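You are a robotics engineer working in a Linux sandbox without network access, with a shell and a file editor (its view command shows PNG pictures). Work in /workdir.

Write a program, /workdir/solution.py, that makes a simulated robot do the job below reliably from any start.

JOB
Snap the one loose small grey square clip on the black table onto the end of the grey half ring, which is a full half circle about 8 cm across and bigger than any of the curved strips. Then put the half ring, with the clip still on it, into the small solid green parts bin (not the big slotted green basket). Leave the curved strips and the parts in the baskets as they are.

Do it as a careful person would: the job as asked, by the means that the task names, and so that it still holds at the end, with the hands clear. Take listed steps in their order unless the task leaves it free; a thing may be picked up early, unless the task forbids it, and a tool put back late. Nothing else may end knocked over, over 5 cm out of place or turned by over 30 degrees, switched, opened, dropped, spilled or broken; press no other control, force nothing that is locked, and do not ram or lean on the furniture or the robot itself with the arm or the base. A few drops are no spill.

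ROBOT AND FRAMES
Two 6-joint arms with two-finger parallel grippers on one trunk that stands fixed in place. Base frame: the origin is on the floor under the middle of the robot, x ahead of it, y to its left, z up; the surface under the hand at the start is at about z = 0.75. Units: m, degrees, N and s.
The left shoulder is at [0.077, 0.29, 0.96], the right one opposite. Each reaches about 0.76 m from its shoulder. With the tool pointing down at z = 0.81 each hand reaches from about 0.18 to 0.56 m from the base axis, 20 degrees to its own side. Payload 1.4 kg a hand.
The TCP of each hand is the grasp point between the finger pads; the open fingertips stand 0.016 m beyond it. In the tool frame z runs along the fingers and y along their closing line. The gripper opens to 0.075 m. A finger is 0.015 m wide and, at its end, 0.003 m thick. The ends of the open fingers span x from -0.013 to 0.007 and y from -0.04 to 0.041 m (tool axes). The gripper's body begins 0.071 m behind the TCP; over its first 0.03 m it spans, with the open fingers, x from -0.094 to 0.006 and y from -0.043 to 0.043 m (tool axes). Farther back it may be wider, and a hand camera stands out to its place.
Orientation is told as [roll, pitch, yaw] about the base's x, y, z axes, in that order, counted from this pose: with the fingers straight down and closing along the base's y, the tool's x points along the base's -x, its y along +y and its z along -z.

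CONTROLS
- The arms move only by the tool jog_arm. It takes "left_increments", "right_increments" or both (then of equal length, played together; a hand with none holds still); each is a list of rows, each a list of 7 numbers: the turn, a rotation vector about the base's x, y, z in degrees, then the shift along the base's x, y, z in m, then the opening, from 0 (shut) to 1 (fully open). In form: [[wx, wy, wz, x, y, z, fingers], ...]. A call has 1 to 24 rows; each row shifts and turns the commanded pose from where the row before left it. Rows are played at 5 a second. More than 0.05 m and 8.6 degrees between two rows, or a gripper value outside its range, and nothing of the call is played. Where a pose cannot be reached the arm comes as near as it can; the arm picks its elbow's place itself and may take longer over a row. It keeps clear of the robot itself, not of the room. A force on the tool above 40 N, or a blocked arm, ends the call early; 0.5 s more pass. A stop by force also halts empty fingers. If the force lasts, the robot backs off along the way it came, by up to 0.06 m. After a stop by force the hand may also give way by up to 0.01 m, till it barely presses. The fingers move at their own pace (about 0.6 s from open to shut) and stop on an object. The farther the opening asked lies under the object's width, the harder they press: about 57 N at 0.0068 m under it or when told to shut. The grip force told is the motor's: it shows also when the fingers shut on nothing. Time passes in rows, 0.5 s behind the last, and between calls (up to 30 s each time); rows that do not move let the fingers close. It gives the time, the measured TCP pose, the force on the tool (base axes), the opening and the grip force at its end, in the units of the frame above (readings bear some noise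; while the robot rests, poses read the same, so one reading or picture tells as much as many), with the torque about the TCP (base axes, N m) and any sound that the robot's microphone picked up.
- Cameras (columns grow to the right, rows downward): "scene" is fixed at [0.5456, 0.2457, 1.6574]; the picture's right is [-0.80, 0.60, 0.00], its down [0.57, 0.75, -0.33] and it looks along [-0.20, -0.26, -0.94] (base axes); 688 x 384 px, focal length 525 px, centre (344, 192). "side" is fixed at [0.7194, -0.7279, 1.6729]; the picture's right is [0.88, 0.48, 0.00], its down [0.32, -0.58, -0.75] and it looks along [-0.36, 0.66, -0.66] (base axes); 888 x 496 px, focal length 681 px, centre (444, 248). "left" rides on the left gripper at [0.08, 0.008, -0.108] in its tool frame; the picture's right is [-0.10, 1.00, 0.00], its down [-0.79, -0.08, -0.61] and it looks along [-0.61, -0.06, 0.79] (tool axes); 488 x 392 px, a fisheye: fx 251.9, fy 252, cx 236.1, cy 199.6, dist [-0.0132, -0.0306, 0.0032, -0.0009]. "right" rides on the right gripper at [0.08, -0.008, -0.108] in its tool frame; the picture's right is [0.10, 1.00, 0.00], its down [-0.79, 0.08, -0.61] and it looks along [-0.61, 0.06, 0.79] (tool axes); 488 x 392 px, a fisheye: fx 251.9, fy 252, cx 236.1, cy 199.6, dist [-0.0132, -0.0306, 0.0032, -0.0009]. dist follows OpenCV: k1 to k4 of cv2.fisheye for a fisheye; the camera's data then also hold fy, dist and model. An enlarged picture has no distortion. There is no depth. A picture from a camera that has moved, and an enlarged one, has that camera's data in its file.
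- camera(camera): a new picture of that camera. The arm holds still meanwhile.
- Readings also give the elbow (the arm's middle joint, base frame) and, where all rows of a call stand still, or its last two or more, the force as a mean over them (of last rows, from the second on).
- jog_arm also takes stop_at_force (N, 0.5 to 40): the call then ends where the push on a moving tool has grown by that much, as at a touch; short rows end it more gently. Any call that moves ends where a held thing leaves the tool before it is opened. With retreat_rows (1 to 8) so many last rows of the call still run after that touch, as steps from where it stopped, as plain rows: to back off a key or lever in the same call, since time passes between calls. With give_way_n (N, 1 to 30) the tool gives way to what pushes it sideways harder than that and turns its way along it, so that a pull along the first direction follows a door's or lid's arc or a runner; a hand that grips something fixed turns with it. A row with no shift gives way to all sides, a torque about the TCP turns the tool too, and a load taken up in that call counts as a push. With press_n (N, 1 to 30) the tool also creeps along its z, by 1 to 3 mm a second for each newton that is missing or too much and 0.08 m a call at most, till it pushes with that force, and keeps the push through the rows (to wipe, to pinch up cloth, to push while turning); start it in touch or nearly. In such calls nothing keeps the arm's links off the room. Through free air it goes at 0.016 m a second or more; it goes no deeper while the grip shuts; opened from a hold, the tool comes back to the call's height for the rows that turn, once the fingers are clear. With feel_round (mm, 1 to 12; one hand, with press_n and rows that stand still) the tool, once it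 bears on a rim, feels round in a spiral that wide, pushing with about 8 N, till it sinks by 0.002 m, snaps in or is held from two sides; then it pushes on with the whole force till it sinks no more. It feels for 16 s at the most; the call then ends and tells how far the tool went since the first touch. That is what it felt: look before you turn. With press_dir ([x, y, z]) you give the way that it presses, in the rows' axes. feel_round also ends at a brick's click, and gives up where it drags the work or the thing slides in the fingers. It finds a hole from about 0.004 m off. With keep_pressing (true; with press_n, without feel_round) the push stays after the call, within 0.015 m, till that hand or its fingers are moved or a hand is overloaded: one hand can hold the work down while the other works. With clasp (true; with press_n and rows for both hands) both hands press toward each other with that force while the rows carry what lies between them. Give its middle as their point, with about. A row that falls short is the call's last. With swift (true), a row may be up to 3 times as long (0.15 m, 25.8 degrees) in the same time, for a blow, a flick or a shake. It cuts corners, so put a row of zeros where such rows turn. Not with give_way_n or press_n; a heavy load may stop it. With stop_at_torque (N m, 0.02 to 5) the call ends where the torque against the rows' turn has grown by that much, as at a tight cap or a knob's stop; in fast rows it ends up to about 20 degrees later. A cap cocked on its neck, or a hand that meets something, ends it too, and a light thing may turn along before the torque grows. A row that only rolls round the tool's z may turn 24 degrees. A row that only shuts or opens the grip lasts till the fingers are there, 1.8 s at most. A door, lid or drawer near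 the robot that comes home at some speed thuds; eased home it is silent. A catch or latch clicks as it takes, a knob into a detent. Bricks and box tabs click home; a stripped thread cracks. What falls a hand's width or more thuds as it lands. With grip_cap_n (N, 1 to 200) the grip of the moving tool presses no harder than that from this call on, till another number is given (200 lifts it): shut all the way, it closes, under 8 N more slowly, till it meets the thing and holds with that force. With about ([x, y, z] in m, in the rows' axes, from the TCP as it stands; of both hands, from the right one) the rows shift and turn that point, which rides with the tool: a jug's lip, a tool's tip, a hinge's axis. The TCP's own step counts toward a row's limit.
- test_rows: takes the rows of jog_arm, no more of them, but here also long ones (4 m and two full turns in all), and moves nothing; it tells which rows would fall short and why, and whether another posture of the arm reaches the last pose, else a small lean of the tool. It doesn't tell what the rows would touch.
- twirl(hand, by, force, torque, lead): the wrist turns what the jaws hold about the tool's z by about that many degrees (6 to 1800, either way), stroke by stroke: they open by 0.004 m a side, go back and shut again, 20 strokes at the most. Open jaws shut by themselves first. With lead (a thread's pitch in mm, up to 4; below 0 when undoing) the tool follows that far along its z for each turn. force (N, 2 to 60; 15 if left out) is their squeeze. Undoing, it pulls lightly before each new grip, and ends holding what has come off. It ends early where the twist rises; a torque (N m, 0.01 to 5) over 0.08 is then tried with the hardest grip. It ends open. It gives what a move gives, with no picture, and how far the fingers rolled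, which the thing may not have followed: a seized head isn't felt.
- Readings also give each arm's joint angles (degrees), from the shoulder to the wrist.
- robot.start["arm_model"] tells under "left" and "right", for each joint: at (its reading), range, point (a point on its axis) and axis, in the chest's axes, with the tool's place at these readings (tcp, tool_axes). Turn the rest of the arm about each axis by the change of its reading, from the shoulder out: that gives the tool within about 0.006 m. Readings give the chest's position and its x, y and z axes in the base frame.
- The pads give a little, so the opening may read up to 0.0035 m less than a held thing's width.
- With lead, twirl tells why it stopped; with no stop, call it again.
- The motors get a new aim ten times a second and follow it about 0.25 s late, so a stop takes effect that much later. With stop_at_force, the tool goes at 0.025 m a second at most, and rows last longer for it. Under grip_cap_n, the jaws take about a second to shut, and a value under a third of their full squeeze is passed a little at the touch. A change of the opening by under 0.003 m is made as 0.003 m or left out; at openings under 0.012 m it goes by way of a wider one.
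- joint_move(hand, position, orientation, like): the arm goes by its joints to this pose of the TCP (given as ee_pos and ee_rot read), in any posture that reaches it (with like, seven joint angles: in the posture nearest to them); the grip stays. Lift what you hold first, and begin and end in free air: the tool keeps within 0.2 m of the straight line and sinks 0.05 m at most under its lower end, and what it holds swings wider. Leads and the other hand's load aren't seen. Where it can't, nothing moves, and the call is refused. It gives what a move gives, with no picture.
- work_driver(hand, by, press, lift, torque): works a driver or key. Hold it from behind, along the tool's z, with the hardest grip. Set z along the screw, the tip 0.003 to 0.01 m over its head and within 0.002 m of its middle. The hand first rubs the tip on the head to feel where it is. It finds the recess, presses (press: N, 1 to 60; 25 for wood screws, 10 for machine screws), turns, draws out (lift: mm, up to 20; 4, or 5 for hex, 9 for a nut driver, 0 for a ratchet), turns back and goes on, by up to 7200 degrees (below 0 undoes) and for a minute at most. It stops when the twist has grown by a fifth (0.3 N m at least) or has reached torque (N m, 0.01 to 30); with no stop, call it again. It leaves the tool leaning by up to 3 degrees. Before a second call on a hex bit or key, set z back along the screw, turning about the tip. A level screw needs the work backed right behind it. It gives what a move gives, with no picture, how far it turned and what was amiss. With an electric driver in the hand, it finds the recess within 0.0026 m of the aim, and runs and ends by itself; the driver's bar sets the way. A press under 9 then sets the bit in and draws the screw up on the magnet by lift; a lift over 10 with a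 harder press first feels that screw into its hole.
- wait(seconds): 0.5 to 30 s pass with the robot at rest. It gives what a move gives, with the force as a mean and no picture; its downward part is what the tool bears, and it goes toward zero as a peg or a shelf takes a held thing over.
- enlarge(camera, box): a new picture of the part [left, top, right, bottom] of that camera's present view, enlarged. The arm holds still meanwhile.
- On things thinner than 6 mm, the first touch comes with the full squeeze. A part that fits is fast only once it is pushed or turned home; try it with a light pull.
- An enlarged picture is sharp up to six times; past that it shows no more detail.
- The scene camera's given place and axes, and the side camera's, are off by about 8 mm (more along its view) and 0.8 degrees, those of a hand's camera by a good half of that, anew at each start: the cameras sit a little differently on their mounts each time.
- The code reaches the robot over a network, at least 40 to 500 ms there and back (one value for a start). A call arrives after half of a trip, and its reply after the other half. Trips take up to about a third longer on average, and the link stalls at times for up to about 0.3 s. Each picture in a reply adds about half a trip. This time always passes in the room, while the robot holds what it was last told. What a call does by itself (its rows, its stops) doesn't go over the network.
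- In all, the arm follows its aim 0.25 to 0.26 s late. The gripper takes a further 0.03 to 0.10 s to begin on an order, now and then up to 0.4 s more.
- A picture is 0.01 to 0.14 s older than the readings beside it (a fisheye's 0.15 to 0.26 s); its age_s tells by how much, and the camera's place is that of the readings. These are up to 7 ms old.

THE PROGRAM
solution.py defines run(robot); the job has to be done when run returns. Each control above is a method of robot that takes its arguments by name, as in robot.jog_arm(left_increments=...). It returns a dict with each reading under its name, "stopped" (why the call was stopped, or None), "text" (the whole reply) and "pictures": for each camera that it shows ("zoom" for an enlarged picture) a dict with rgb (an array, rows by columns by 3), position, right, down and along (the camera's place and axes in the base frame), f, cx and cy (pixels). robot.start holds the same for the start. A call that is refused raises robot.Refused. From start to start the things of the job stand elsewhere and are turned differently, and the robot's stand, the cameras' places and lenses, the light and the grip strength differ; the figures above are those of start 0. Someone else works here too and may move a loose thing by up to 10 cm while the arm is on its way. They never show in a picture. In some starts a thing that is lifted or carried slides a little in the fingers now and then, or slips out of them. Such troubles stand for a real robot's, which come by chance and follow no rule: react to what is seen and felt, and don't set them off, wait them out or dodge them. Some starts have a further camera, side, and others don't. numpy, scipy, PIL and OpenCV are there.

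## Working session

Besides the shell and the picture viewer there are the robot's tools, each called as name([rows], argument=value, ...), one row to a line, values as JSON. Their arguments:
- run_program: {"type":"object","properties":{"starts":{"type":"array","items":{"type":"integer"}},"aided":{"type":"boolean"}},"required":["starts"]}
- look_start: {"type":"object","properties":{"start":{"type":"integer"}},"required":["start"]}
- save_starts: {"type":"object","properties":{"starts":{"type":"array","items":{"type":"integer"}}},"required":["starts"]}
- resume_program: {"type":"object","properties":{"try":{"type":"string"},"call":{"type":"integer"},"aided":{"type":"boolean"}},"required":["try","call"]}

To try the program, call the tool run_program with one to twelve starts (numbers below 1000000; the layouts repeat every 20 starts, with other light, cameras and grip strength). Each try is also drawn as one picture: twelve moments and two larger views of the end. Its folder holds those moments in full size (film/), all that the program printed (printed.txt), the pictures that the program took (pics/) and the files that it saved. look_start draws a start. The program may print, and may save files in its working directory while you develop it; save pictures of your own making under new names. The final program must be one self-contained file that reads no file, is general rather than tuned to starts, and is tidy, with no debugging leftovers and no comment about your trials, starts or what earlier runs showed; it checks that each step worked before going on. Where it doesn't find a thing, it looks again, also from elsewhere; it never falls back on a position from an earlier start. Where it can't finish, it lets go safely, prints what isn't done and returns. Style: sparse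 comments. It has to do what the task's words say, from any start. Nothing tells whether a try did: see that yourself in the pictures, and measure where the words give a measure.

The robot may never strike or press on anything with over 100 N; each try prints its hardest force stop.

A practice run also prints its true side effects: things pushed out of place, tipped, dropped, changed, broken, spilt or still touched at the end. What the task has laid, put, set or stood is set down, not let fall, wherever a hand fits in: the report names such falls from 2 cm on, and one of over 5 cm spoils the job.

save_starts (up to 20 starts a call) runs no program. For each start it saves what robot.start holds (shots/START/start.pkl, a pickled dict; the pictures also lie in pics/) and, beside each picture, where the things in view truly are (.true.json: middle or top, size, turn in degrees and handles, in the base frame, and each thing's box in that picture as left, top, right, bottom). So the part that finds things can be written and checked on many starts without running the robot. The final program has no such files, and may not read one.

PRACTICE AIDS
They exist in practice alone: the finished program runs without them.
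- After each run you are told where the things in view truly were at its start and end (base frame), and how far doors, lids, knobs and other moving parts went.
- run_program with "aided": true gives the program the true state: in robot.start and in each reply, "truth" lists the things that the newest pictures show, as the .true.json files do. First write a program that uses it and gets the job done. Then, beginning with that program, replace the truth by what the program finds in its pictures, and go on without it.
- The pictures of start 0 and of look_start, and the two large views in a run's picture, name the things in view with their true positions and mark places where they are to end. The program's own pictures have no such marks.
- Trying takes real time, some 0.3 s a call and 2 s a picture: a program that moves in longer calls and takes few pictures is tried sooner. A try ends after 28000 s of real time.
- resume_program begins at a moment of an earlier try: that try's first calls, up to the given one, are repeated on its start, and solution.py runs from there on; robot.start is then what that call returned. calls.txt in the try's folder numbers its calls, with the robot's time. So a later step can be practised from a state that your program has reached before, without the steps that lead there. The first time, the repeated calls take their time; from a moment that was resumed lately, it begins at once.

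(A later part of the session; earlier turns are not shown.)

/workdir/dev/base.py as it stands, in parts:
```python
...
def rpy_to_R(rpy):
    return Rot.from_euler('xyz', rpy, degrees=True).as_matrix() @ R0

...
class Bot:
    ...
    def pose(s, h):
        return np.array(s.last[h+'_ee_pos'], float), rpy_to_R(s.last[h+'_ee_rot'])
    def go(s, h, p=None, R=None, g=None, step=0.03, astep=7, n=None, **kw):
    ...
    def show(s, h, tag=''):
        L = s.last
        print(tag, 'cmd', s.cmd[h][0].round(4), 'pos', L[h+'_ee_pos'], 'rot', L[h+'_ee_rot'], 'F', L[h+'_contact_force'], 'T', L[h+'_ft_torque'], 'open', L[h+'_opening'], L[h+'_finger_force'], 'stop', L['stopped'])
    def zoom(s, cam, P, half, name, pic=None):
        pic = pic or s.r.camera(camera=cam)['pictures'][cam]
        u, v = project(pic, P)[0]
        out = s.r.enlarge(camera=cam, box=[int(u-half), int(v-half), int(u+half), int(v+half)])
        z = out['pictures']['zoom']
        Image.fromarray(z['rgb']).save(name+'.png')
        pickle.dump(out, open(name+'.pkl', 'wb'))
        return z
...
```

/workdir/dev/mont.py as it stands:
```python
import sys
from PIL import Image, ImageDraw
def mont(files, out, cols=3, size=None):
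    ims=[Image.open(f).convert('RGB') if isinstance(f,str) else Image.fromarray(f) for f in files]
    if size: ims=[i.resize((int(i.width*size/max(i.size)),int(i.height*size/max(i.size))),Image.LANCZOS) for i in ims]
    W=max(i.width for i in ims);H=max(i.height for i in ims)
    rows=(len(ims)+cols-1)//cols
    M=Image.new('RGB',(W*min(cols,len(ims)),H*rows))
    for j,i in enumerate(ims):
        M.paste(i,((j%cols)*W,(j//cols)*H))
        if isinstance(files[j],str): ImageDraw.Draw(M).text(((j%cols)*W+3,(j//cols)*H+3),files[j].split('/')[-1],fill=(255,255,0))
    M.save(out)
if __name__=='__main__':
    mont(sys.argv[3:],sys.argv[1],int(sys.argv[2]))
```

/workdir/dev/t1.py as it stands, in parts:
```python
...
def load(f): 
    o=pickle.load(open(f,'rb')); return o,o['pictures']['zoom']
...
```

run_program(starts=[0], aided=true)

```text
start 0: the program ran to its end; ended at 32 s after 34 calls; force stops 0; side effects: clip is still touched; picture: runs/004_start0/film.png
truly, at the start (base frame, m): half ring middle [0.402, -0.025, 0.754], turned -103.0 degrees; green spare bin middle [0.527, 0.166, 0.787], turned -178.0 degrees; grey clip middle [0.377, -0.17, 0.752], turned -90.0 degrees; counter key middle [0.429, -0.29, 0.808], slid to -0.0 (shut 0.0, open 0.006); tally counter middle [0.425, -0.29, 0.773], turned -90.0 degrees; reset knob middle [0.427, -0.319, 0.78], turned to -0.0 degrees (shut 0.0, open 360.0)
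truly, at the end (base frame, m): half ring middle [0.402, -0.025, 0.754], turned -103.0 degrees; green spare bin middle [0.527, 0.166, 0.787], turned -178.0 degrees; grey clip middle [0.37, -0.173, 0.83], turned -90.0 degrees; counter key middle [0.429, -0.29, 0.808], slid to -0.0 (shut 0.0, open 0.006); tally counter middle [0.425, -0.29, 0.773], turned -90.0 degrees; reset knob middle [0.427, -0.319, 0.78], turned to -0.0 degrees (shut 0.0, open 360.0); small screwdriver middle [0.666, -0.235, 0.757], turned -140.0 degrees; parts scale middle [0.5, -0.468, 0.759], turned -90.0 degrees; parts scale tare button middle [0.414, -0.523, 0.769], slid to -0.0 (shut 0.0, open 0.002); curved strip middle [0.682, 0.041, 0.751], turned -147.0 degrees; short curved strip middle [0.767, -0.103, 0.758], turned -168.0 degrees; short curved strip middle [0.748, -0.028, 0.751], turned 18.0 degrees; curved strip middle [0.763, -0.075, 0.754], turned -180.0 degrees; curved strip middle [0.744, 0.004, 0.76], turned 150.0 degrees; curved strip middle [0.766, -0.038, 0.755], turned 27.0 degrees; short curved strip middle [0.765, -0.02, 0.756], turned 74.0 degrees
truly, parts that move: counter key slides from 0 (shut) to 6 (open) mm: -0 at the start, -0 to -0 on the way, -0 at the end; reset knob turns from 0 (shut) to 360 (open) degrees: -0 at the start, -0 to -0 on the way, -0 at the end; parts scale tare button slides from 0 (shut) to 2 (open) mm: -0 at the start, -0 to -0 on the way, -0 at the end
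[ 0.37192789 -0.17945441  0.7555    ] (133.518798828125, 126.90747833251953) 6.182929992675781
 cmd [ 0.3716 -0.1756  0.7767] pos [0.3745, -0.1753, 0.78] rot [0.2, -0.2, 0.1] F [1.9, 1.6, -0.5] T [-0.03, 0.02, 0.03] open 0.0302 0.0 stop None
[ 0.37261616 -0.17881951  0.7555    ] (140.01284790039062, 131.70567321777344) 5.937416076660156
down cmd [ 0.3728 -0.1755  0.7733] pos [0.3733, -0.1753, 0.7761] rot [0.0, 0.3, -0.2] F [-2.0, -0.6, 0.9] T [-0.05, 0.05, 0.01] open 0.0302 0.1 stop None
down cmd [ 0.3728 -0.1755  0.7713] pos [0.3733, -0.1751, 0.7743] rot [-0.1, 0.3, -0.2] F [-0.7, -0.1, 0.9] T [-0.02, 0.03, 0.0] open 0.0302 0.2 stop None
down cmd [ 0.3728 -0.1755  0.7693] pos [0.375, -0.175, 0.7723] rot [0.1, 0.0, -0.3] F [4.4, 2.5, 0.9] T [-0.07, 0.1, -0.05] open 0.0302 0.0 stop None
down cmd [ 0.3728 -0.1755  0.7673] pos [0.3756, -0.1751, 0.7714] rot [0.2, -0.2, -0.3] F [0.1, 0.0, 1.6] T [-0.01, 0.05, 0.01] open 0.0302 0.1 stop None
down cmd [ 0.3728 -0.1755  0.7653] pos [0.3756, -0.1743, 0.7694] rot [0.2, -0.3, -0.2] F [0.2, 0.8, 1.9] T [0.01, 0.06, -0.01] open 0.0302 0.2 stop None
down cmd [ 0.3728 -0.1755  0.7633] pos [0.376, -0.1743, 0.7672] rot [0.2, -0.3, -0.2] F [0.0, -0.4, 2.3] T [-0.01, 0.01, -0.04] open 0.0302 0.0 stop None
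down cmd [ 0.3728 -0.1755  0.7613] pos [0.3759, -0.1748, 0.7658] rot [0.2, -0.4, -0.3] F [0.6, 0.3, 3.1] T [-0.01, -0.03, -0.03] open 0.0302 0.4 stop None
down cmd [ 0.3728 -0.1755  0.7593] pos [0.3758, -0.1746, 0.7658] rot [0.2, -0.3, -0.2] F [-3.1, -1.5, 3.7] T [-0.02, -0.05, -0.03] open 0.0302 0.1 stop None
down cmd [ 0.3728 -0.1755  0.7573] pos [0.3757, -0.1744, 0.7658] rot [0.2, -0.3, -0.2] F [-1.6, -1.2, 5.3] T [-0.07, -0.04, 0.01] open 0.0302 0.4 stop None
down cmd [ 0.3728 -0.1755  0.7553] pos [0.3758, -0.1746, 0.7657] rot [0.2, -0.3, -0.3] F [-1.4, -0.1, 6.5] T [-0.07, -0.05, -0.01] open 0.0302 0.1 stop None
down cmd [ 0.3728 -0.1755  0.7533] pos [0.3758, -0.1747, 0.7657] rot [0.2, -0.3, -0.3] F [-1.4, 0.4, 7.7] T [-0.08, -0.08, -0.01] open 0.0302 0.1 stop None
down cmd [ 0.3728 -0.1755  0.7513] pos [0.3758, -0.1746, 0.7657] rot [0.2, -0.3, -0.2] F [-3.1, -1.3, 8.5] T [-0.1, -0.13, -0.01] open 0.0302 0.2 stop None
 cmd [ 0.3728 -0.1755  0.7513] pos [0.3761, -0.1756, 0.7657] rot [-0.3, -0.4, -0.2] F [-3.0, -2.2, 9.8] T [-0.03, -0.11, 0.02] open 0.0134 57.4 stop None
 cmd [ 0.3728 -0.1755  0.8513] pos [0.3701, -0.1778, 0.8453] rot [-0.6, 0.9, -0.2] F [1.9, 0.0, -2.2] T [-0.05, -0.05, 0.02] open 0.0134 56.7 stop None
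```

```bash
cd /workdir/runs/004_start0; python3 ../../dev/mont.py /tmp/a.png 3 pre0.png pre1.png down.png grip.png up.png; tail -3 calls.txt; ls /workdir/runs
```

```text
32 31.0 s jog_arm
33 31.2 s camera
34 31.4 s enlarge
002_start0
003_start0
004_start0
```

View /tmp/a.png

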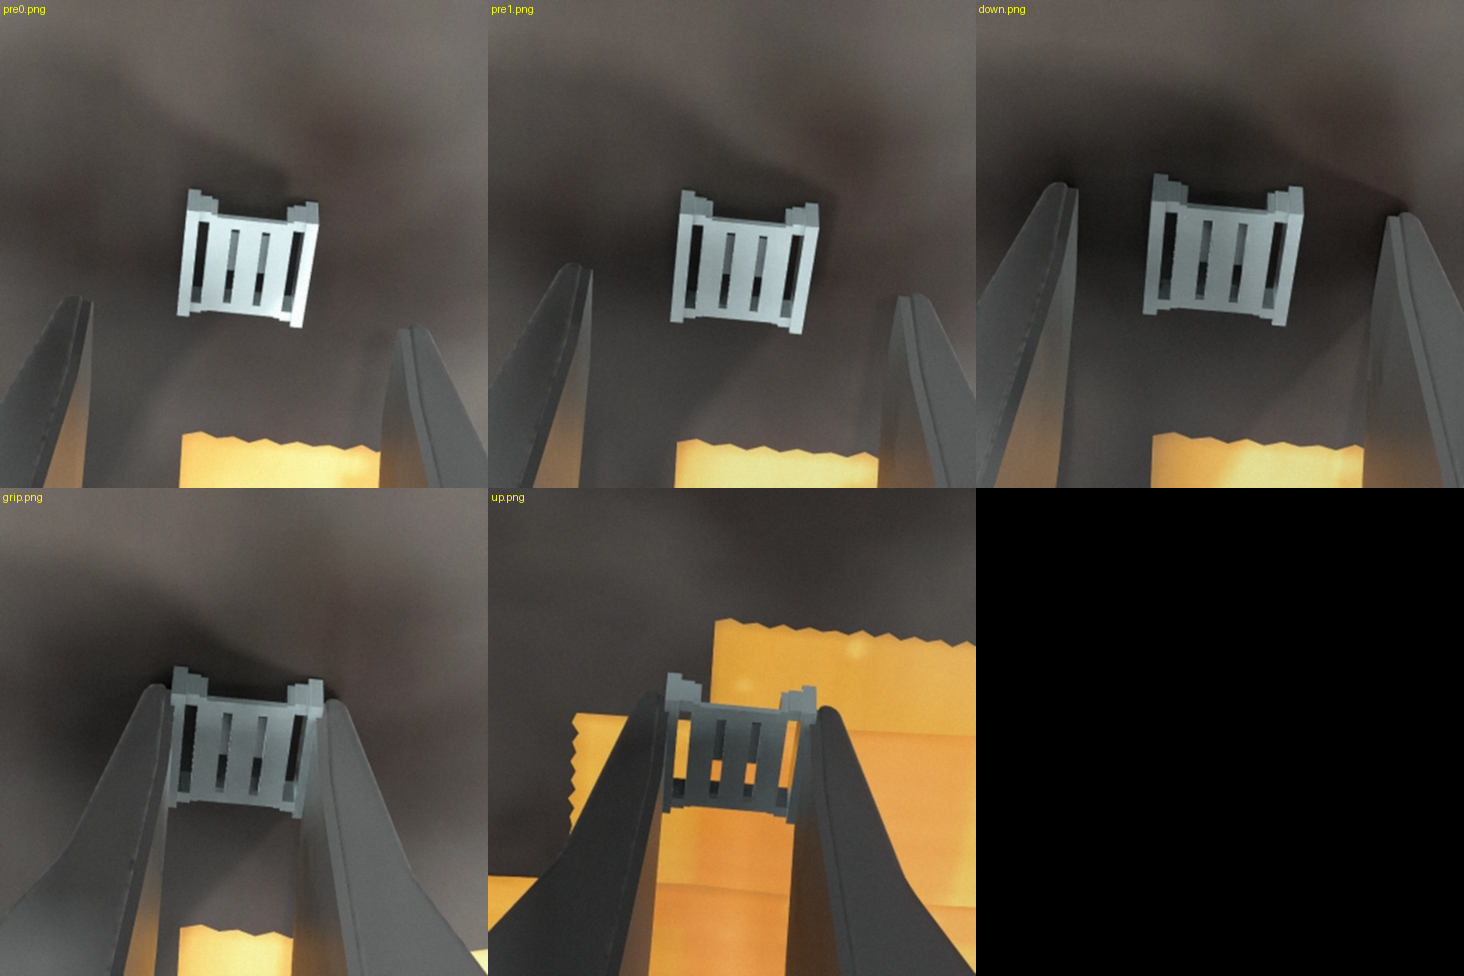

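```bash
cd /workdir; cat dev/base.py > solution.py; cat >> solution.py <<'EOF'

def run(robot):
    b = Bot(robot)
    print(robot.start.keys())
    b.last = robot.wait(seconds=0.5)
    b.cmd = {h: b.pose(h) for h in ('left','right')}
    b.grip = {'left': 1, 'right': 0}
    off = np.array([0.0015, 0, 0.0145])
    c = np.array([0.36, -0.02, 0.95])
    b.go('left', [0.36, 0.17, 0.98], rpy_to_R([-70, 0, 0]), g=1)
    views = [([80,0,0], [-80,0,0], [0.08,0,0.02]), ([80,0,0], [-80,0,0], [0.0,0,0.045]),
             ([70,0,30], [-70,0,0], [0.04,0,0.03]), ([70,0,-40], [-70,0,0], [0.06,0,0.04]), ([45,0,0], [-45,0,0], [0.04,0,0.04]), ([20,0,-60], [-70,0,0], [0.04,0,0.05]), ([0,0,-75], [-75,0,0], [0.04,0,0.06])]
    for i, (rr, rl, pl) in enumerate(views):
        Rr, Rl = rpy_to_R(rr), rpy_to_R(rl)
        b.go('left', c-Rl@(np.array(pl)+[0,0,0.07]), Rl)
        b.go('right', c-Rr@off, Rr)
        b.go('left', c-Rl@np.array(pl), Rl)
        b.show('left'); b.show('right')
        p, R = b.pose('right')
        b.zoom('left', p+R@off, 41, f'v{i}')
        b.go('left', c-Rl@(np.array(pl)+[0,0,0.07]), Rl)
EOF
```

```text
(no output)
```

resume_program(try="runs/004_start0", call=34, aided=true)

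```text
start 0: the program ran to its end; ended at 80 s after 44 calls; force stops 0; side effects: clip is still touched; picture: runs/005_start0/film.png
truly, at the start (base frame, m): half ring middle [0.402, -0.025, 0.754], turned -103.0 degrees; green spare bin middle [0.527, 0.166, 0.787], turned -178.0 degrees; grey clip middle [0.377, -0.17, 0.752], turned -90.0 degrees; counter key middle [0.429, -0.29, 0.808], slid to -0.0 (shut 0.0, open 0.006); tally counter middle [0.425, -0.29, 0.773], turned -90.0 degrees; reset knob middle [0.427, -0.319, 0.78], turned to -0.0 degrees (shut 0.0, open 360.0)
truly, at the end (base frame, m): half ring middle [0.402, -0.025, 0.754], turned -103.0 degrees; green spare bin middle [0.527, 0.166, 0.787], turned -178.0 degrees; grey clip middle [0.357, -0.006, 0.958], turned -164.0 degrees; counter key middle [0.429, -0.29, 0.808], slid to -0.0 (shut 0.0, open 0.006); tally counter middle [0.425, -0.29, 0.773], turned -90.0 degrees; reset knob middle [0.427, -0.319, 0.78], turned to -0.0 degrees (shut 0.0, open 360.0); curved strip middle [0.682, 0.041, 0.751], turned -147.0 degrees; short curved strip middle [0.722, 0.118, 0.756], turned 145.0 degrees; curved strip middle [0.727, 0.146, 0.76], turned 69.0 degrees; long curved strip middle [0.729, 0.16, 0.765], turned 91.0 degrees; short curved strip middle [0.729, 0.083, 0.754], turned 159.0 degrees; curved strip middle [0.744, 0.132, 0.757], turned -173.0 degrees; long curved strip middle [0.737, 0.059, 0.767], turned 125.0 degrees; curved strip middle [0.741, 0.1, 0.754], turned -151.0 degrees; curved strip middle [0.753, 0.07, 0.756], turned -138.0 degrees; curved strip middle [0.751, 0.127, 0.762], turned -126.0 degrees
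truly, parts that move: counter key slides from 0 (shut) to 6 (open) mm: -0 at the start, -0 to -0 on the way, -0 at the end; reset knob turns from 0 (shut) to 360 (open) degrees: -0 at the start, -0 to -0 on the way, -0 at the end; parts scale tare button slides from 0 (shut) to 2 (open) mm: -0 at the start, -0 to -0 on the way, -0 at the end
, 'left_ee_rot', 'left_contact_force', 'left_ft_torque', 'left_opening', 'left_finger_force', 'left_joint angles', 'left_elbow', 'right_ee_pos', 'right_ee_rot', 'right_contact_force', 'right_ft_torque', 'right_opening', 'right_finger_force', 'right_joint angles', 'right_elbow', 'chest position', 'chest axes', '5.90 times; it has an f, cx and cy of its own', 'truth', 'pictures', 'arm_model'])
 cmd [ 4.400e-01 -3.000e-04  9.535e-01] pos [0.4387, 0.0019, 0.9603] rot [-80.6, -0.8, 0.3] F [-2.5, 1.2, 1.6] T [0.03, 0.07, -0.08] open 0.075 0.1 stop None
 cmd [ 0.3615 -0.0343  0.9525] pos [0.3664, -0.0313, 0.9598] rot [80.5, -0.9, -1.1] F [0.3, -1.7, 1.2] T [-0.03, 0.05, 0.01] open 0.0134 57.4 stop None
 cmd [0.36   0.0243 0.9578] pos [0.3593, 0.0251, 0.9635] rot [-80.7, -1.0, 0.3] F [1.3, 1.0, 3.6] T [0.02, 0.03, -0.08] open 0.075 0.1 stop None
 cmd [ 0.3615 -0.0343  0.9525] pos [0.3661, -0.0312, 0.9596] rot [80.5, -0.8, -1.1] F [0.4, -0.7, 2.1] T [0.02, 0.02, -0.04] open 0.0134 56.7 stop None
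 cmd [0.4    0.0082 0.9603] pos [0.3985, 0.0104, 0.9681] rot [-70.9, -1.0, 0.3] F [-1.0, 1.1, 0.1] T [-0.06, -0.03, -0.03] open 0.075 0.1 stop None
 cmd [ 0.3681 -0.0311  0.955 ] pos [0.368, -0.0292, 0.9627] rot [71.1, -0.7, 27.5] F [-5.8, 0.0, -0.3] T [0.04, 0.03, -0.03] open 0.0134 56.9 stop None
 cmd [0.42   0.0176 0.9637] pos [0.4188, 0.0185, 0.972] rot [-70.9, -1.0, 0.2] F [-0.1, 1.4, 2.1] T [-0.01, 0.05, -0.03] open 0.075 0.0 stop None
 cmd [ 0.3524 -0.0314  0.955 ] pos [0.3548, -0.0286, 0.9585] rot [70.7, -0.3, -41.7] F [2.7, -0.3, -1.7] T [-0.01, -0.02, 0.02] open 0.0134 56.7 stop None
 cmd [0.4    0.0083 0.9783] pos [0.3994, 0.0096, 0.987] rot [-46.0, -1.0, 0.1] F [-0.6, 1.6, 2.4] T [-0.01, 0.09, -0.06] open 0.075 0.0 stop None
 cmd [ 0.3615 -0.0303  0.9603] pos [0.3605, -0.0283, 0.9644] rot [45.6, -1.6, -2.1] F [-4.1, -0.9, -0.5] T [-0.08, -0.05, -0.03] open 0.0134 57.2 stop None
 cmd [0.4    0.027  0.9671] pos [0.3966, 0.0298, 0.9747] rot [-70.7, -1.1, 0.2] F [0.7, 1.2, 2.1] T [0.0, 0.06, -0.1] open 0.075 0.0 stop None
 cmd [ 0.3565 -0.0238  0.9636] pos [0.3562, -0.0216, 0.9668] rot [21.0, -1.5, -60.8] F [-2.4, -3.2, -1.9] T [0.06, 0.01, 0.05] open 0.0134 57.1 stop None
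 cmd [0.4    0.038  0.9655] pos [0.3999, 0.0385, 0.9727] rot [-75.8, -1.2, 0.3] F [1.9, 1.9, 1.4] T [-0.03, 0.08, -0.1] open 0.075 0.1 stop None
 cmd [ 0.3604 -0.0214  0.9645] pos [0.3596, -0.0193, 0.9695] rot [1.2, -2.3, -74.8] F [-3.7, -2.9, -2.2] T [0.0, -0.04, 0.05] open 0.0134 56.9 stop None
```

```bash
cd /workdir/runs/005_start0; python3 ../../dev/mont.py /tmp/a.png 4 v?.png
```

```text
(no output)
```

View /tmp/a.png

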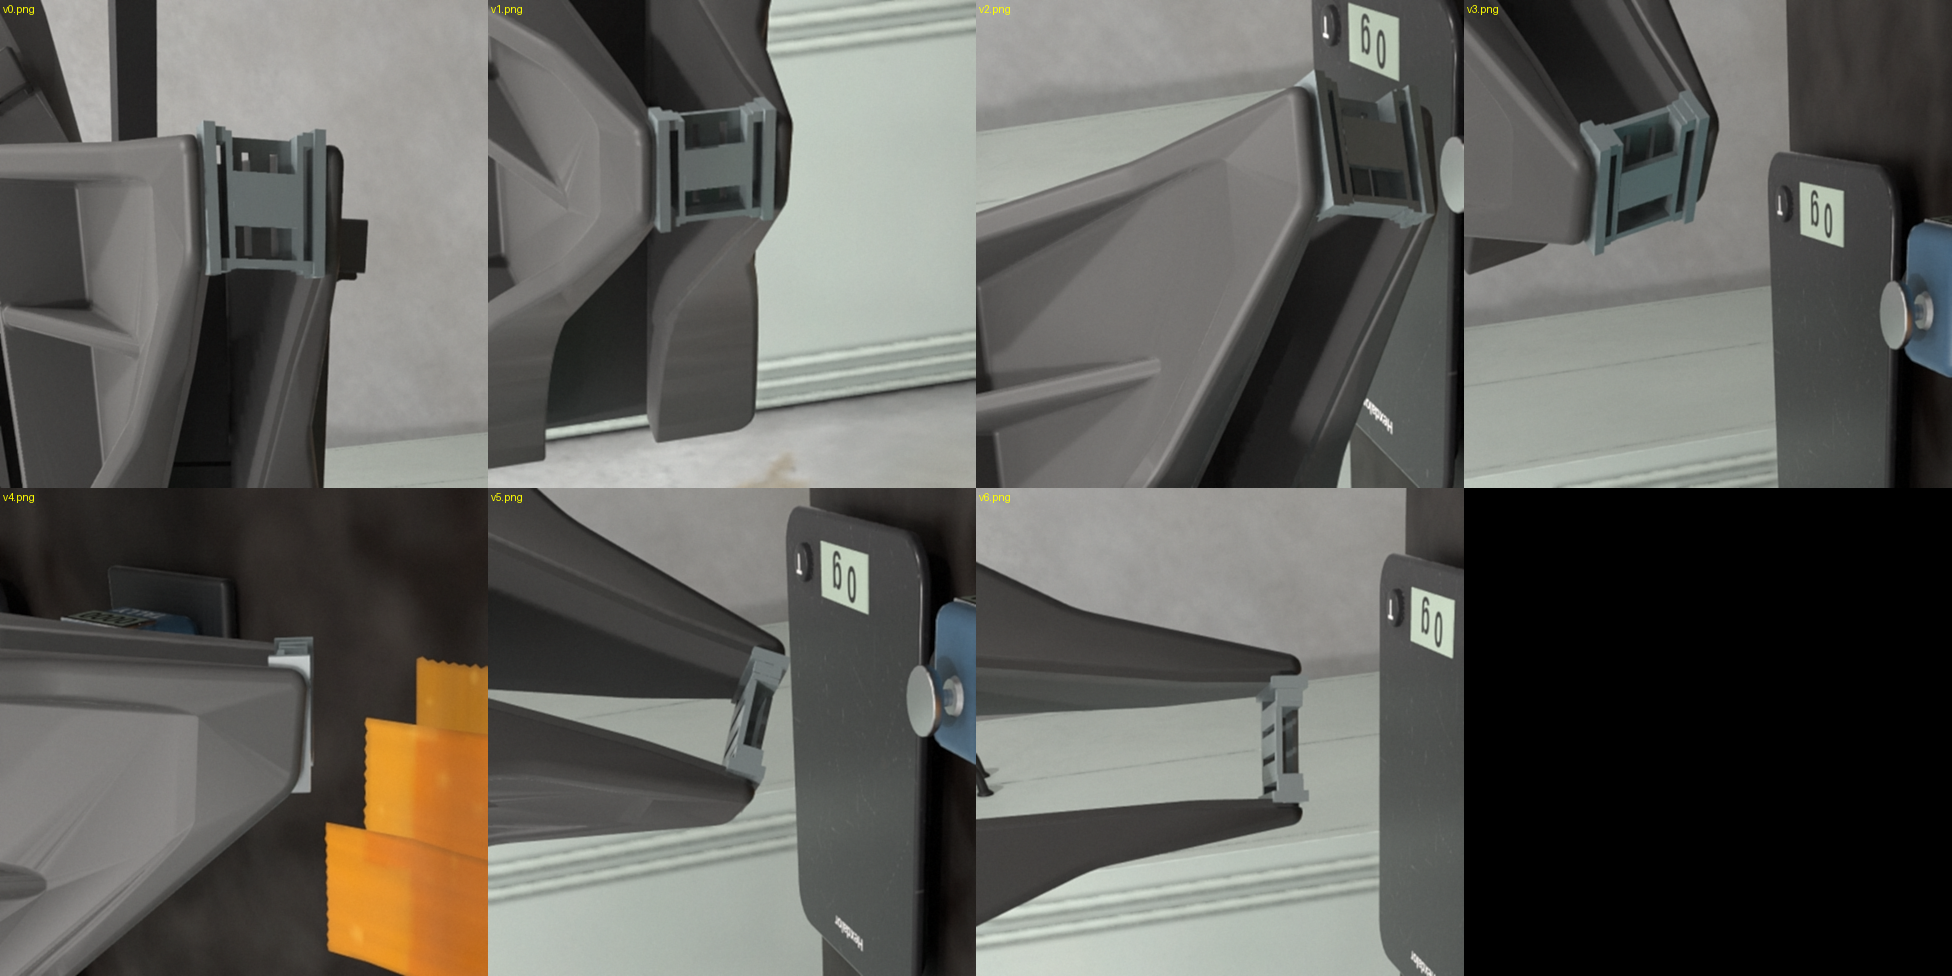

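```bash
cd /workdir; python3 -c "
from PIL import Image
from dev.mont import mont
import numpy as np
d='runs/005_start0/'
a=[np.array(Image.open(d+f).crop((x-90,y-90,x+90,y+90)).resize((720,720),Image.BICUBIC).point(lambda v:min(255,v*1.5))) for f,(x,y) in [('v0.png',(265,200)),('v1.png',(225,165)),('v2.png',(395,150)),('v3.png',(180,170)),('v5.png',(268,228)),('v6.png',(305,250))]]
mont(a,'/tmp/a.png',3)
"
```

```text
(no output)
```

View /tmp/a.png

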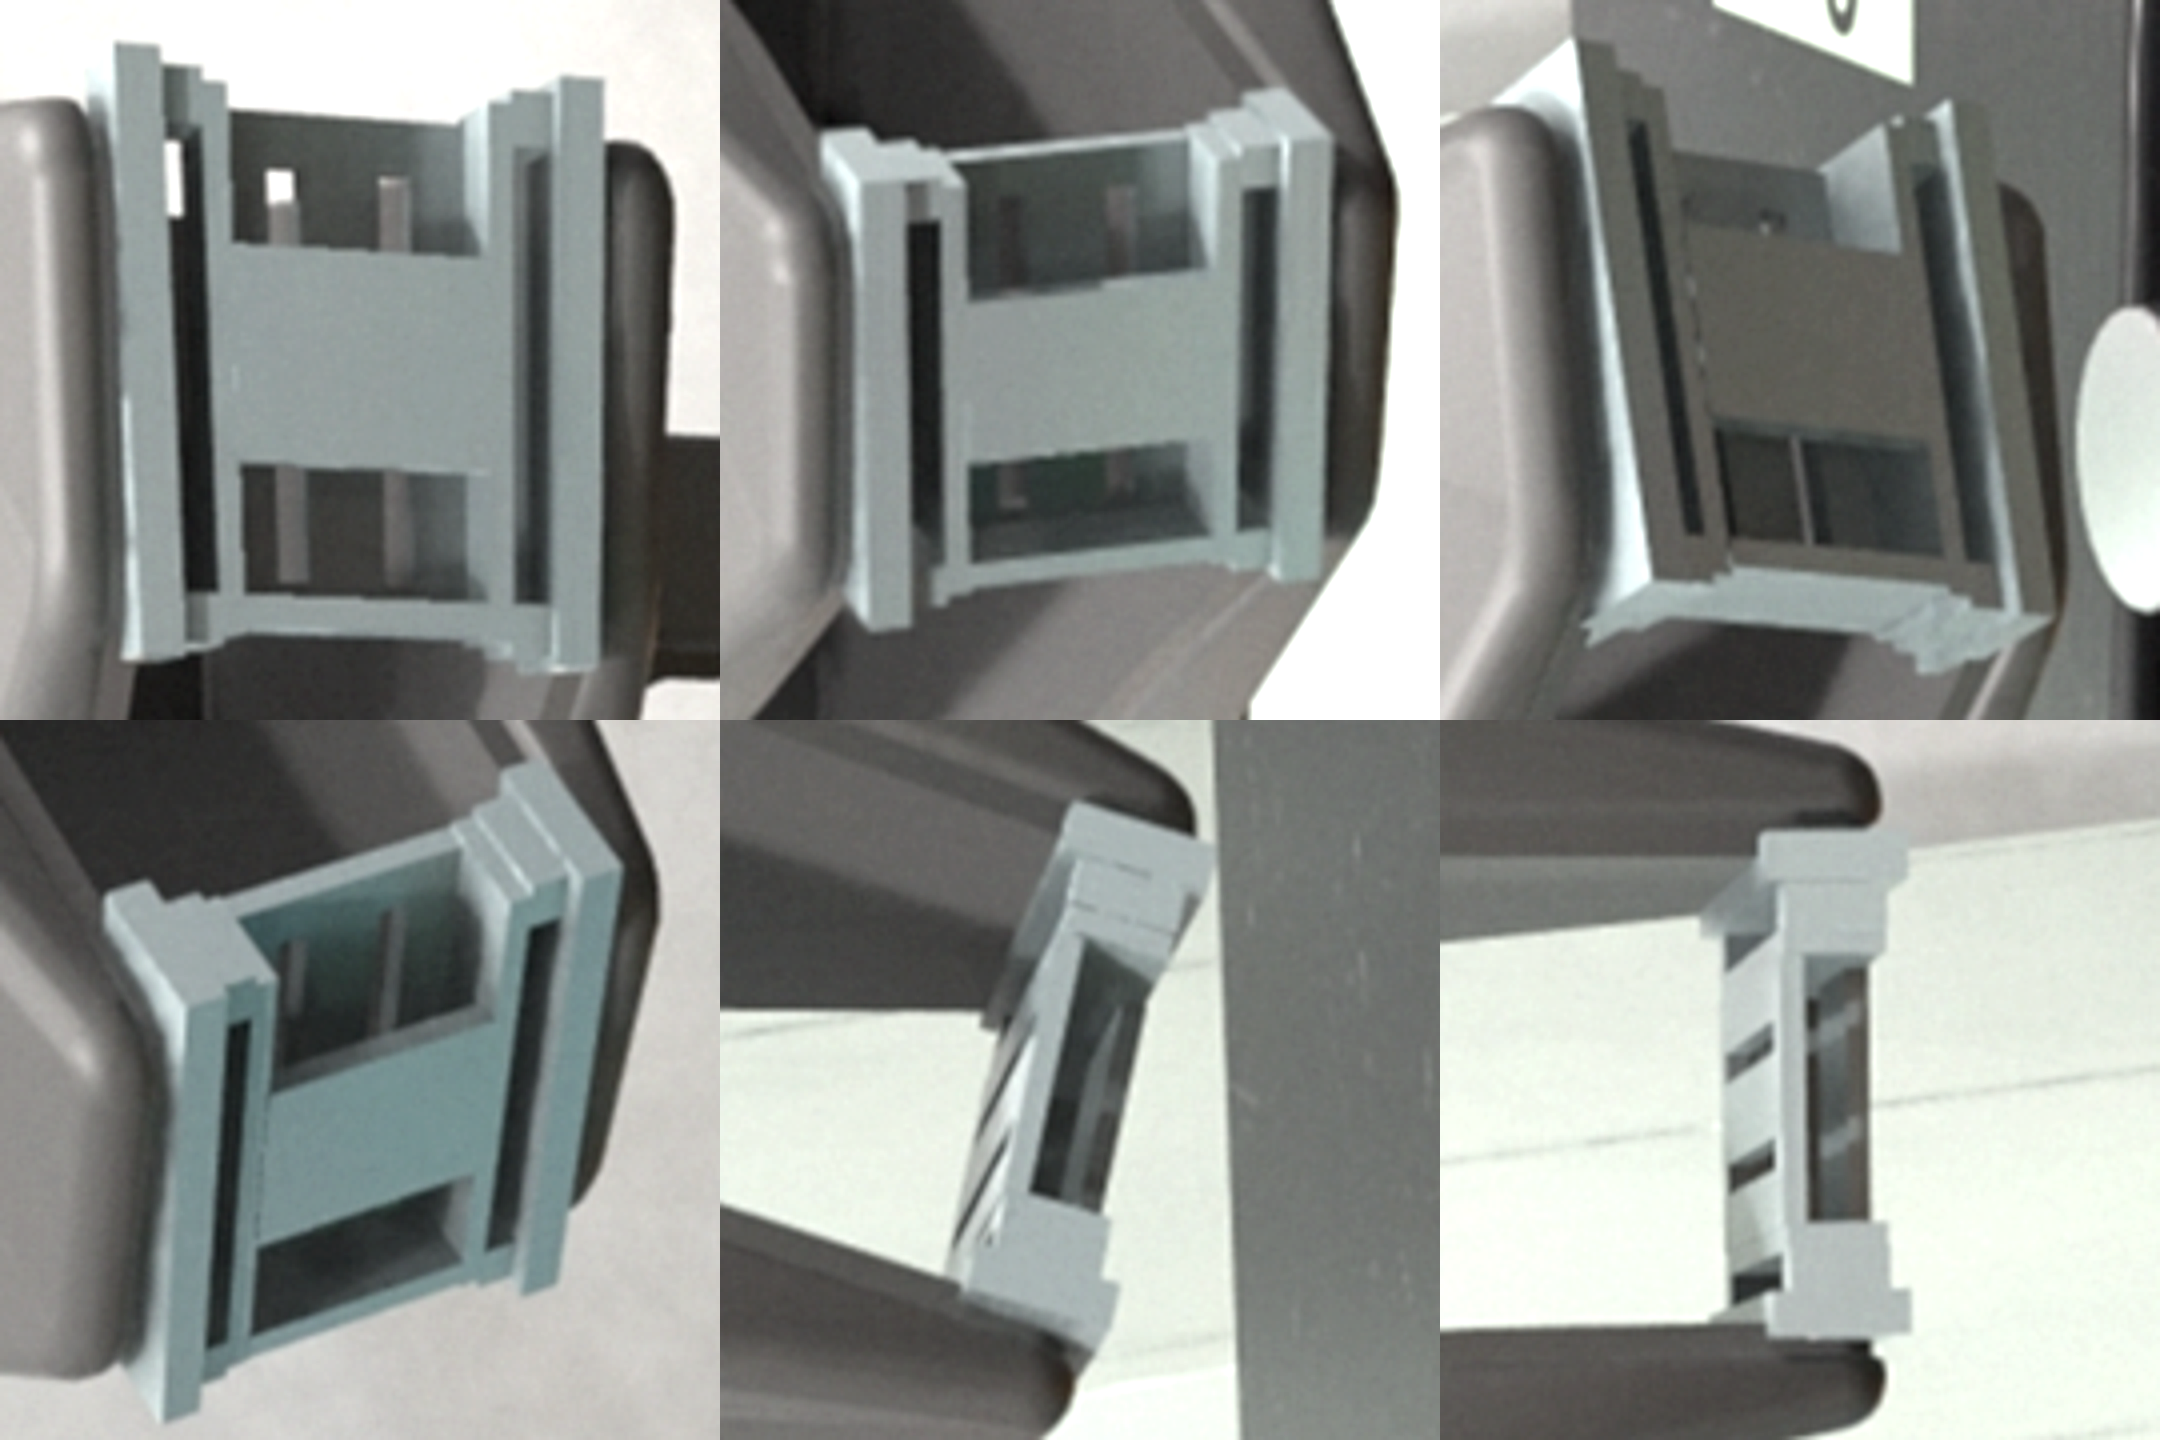

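```bash
cd /workdir; cat > dev/kin.py <<'EOF'
import numpy as np, pickle
from scipy.spatial.transform import Rotation as Rot
R0 = np.diag([-1.0, 1.0, -1.0])
def rv(w):
    t=np.linalg.norm(w)
    if t<1e-12: return np.eye(3)
    k=w/t; K=np.array([[0,-k[2],k[1]],[k[2],0,-k[0]],[-k[1],k[0],0]])
    return np.eye(3)+np.sin(t)*K+(1-np.cos(t))*K@K
class Kin:
    def __init__(s, m, chest):
        k=[0,1,3,4,5,6]
        s.at=np.radians(m['at'])[k]; s.rng=np.radians(m['range'])[k]
        s.pt=np.array(m['point'])[k]+chest; s.ax=np.array(m['axis'])[k]; s.ax/=np.linalg.norm(s.ax,axis=1)[:,None]
        s.tcp=np.array(m['tcp'])+chest
        u,_,v=np.linalg.svd(np.array(m['tool_axes']).T); s.R=u@v
    def fk(s,q):
        R=np.eye(3); t=np.zeros(3); P=[];A=[]
        for i in range(6):
            P.append(R@s.pt[i]+t); A.append(R@s.ax[i])
            Q=rv(s.ax[i]*(q[i]-s.at[i])); t=R@(s.pt[i]-Q@s.pt[i])+t; R=R@Q
        p=R@s.tcp+t; P=np.array(P);A=np.array(A)
        return p,R@s.R,np.vstack([np.cross(A,p-P).T,A.T]),P
    def ik(s,p,R,q=None):
        q=np.radians([25,25,100,40,90,0]) if q is None else q.copy()
        for i in range(60):
            p1,R1,J,_=s.fk(q)
            e=np.r_[p-p1,Rot.from_matrix(R@R1.T).as_rotvec()]
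            if np.abs(e).max()<1e-5: return q,True
            W=np.array([1,1,1,.2,.2,.2]); Jw=J*W[:,None]
            d=np.linalg.solve(Jw.T@Jw+1e-5*np.eye(6),Jw.T@(e*W))
            q=q+d*min(1,0.4/np.abs(d).max())
        return q,False
    def margin(s,q): return np.degrees(min((q-s.rng[:,0]).min(),(s.rng[:,1]-q).min()))
EOF
cat > dev/t2.py <<'EOF'
import sys; sys.path.insert(0,'dev')
from kin import *
np.set_printoptions(precision=3, suppress=True, linewidth=170)
S=pickle.load(open('shots/0/start.pkl','rb'))
K={h:Kin(S['arm_model'][h],np.array(S['chest position'])) for h in('left','right')}
def rpy(R): return Rot.from_matrix(R@R0).as_euler('xyz',degrees=True)
rng=np.random.default_rng(0)
res=[]
for name,alpha in (('facing',25),):
  for n in range(4000):
    Rr=Rot.random(random_state=rng).as_matrix()
    if Rr[2,2]>0.3: continue
    p=np.array([rng.uniform(.3,.48),rng.uniform(-.12,.1),rng.uniform(.88,1.0)])
    x,y,z=Rr.T
    Rl=np.stack([-x,-z,-y],1)@rv(np.array([0,0,np.radians(alpha)]))
    if Rl[2,2]>0.3: continue
    ql,a=K['left'].ik(p+x*0.02-Rl[:,2]*0.012,Rl)
    if not a or K['left'].margin(ql)<0: continue
    qr,b=K['right'].ik(p-z*0.014,Rr)
    if not b: continue
    res.append((min(K['left'].margin(ql),K['right'].margin(qr)),p,rpy(Rl),rpy(Rr),np.degrees(ql),np.degrees(qr),x))
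res.sort(key=lambda r:-r[0])
for r in res[:15]: print(round(r[0]),r[1],r[2].round(),r[3].round(),r[4].round(),r[5].round(),r[6].round(2))
EOF
python3 dev/t2.py
```

```text
25 [0.344 0.086 0.896] [-5. 33. 72.] [ 79. -32. -78.] [ 12.  16. 119.  42.  57.  87.] [ 71.  29. 133. -52. 153.  76.] [-0.18  0.83 -0.53]
21 [ 0.351 -0.01   0.892] [  -0.   65. -164.] [ 47. -56.  65.] [ 73.  43. 103.  33. 155. -91.] [ 24.  40.  85.  65.  23. -74.] [-0.24 -0.51 -0.82]
21 [0.437 0.056 0.95 ] [ 7. 42. 84.] [ 64. -35. -65.] [11. 36. 81. 67. 48. 91.] [ 53.  17. 120. -18. 130.  71.] [-0.34  0.75 -0.57]
20 [ 0.374 -0.044  0.907] [27. 46. 90.] [ 46. -31. -64.] [25. 46. 79. 67. 39. 98.] [ 50.   1. 134.   4. 128.  85.] [-0.38  0.77 -0.52]
20 [0.362 0.004 0.896] [ 44.  50. 108.] [ 33. -31. -51.] [18. 46. 91. 68. 31. 91.] [ 54.  12. 116.  22. 123.  87.] [-0.54  0.67 -0.51]
19 [0.443 0.009 0.896] [-9. 45. 73.] [ 75. -43. -72.] [17. 37. 97. 34. 46. 99.] [ 50.  26. 137. -58. 131.  55.] [-0.23  0.69 -0.69]
18 [0.447 0.038 0.96 ] [-32.  48.  59.] [ 90. -56. -81.] [ 12.  25. 109.  19.  40. 100.] [ 53.  25. 132. -68. 134.  34.] [-0.09  0.55 -0.83]
14 [ 0.312 -0.096  0.922] [  37.   57. -131.] [ 33. -38.  74.] [ 81.  49.  82.  44. 154. -75.] [ 20.  23.  95.  74.  42. -71.] [-0.22 -0.75 -0.62]
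14 [0.381 0.042 0.978] [-7. 38. 57.] [ 77. -37. -92.] [16. 31. 80. 74. 52. 73.] [ 67.  16. 119.  -8. 163.  89.] [ 0.02  0.8  -0.6 ]
14 [ 0.404 -0.023  0.969] [-40.  69.  36.] [ 55. -71. -65.] [ 20.  36. 104.  13.  18. 104.] [ 59.  10. 128. -21. 155.  40.] [-0.14  0.3  -0.94]
12 [0.385 0.01  0.883] [-17.  57.  44.] [ 68. -56. -89.] [17. 51. 84. 58. 32. 64.] [ 65.  29. 116.   4. 166.  91.] [-0.01  0.56 -0.83]
12 [0.336 0.097 0.936] [ 68.  45. 154.] [ 16. -21. -17.] [  3.  24. 128.  53.  17. 106.] [ 56.  29.  76.  52. 104.  67.] [-0.89  0.27 -0.36]
11 [0.303 0.067 0.97 ] [  58.   64. -105.] [ 18. -41.  92.] [ 77.  25. 120.  39. 167. -63.] [ 44.  29.  73.  63.  48. -49.] [ 0.03 -0.75 -0.66]
10 [0.421 0.015 0.916] [12. 30. 78.] [ 66. -22. -76.] [20. 46. 65. 78. 59. 92.] [ 52.  15. 133. -26. 133.  88.] [-0.23  0.9  -0.38]
9 [ 0.353 -0.068  0.92 ] [ 39.  38. 100.] [ 41. -21. -59.] [ 30.  46.  76.  74.  40. 109.] [ 43.  -9. 136.  13. 114.  86.] [-0.48  0.81 -0.35]
```

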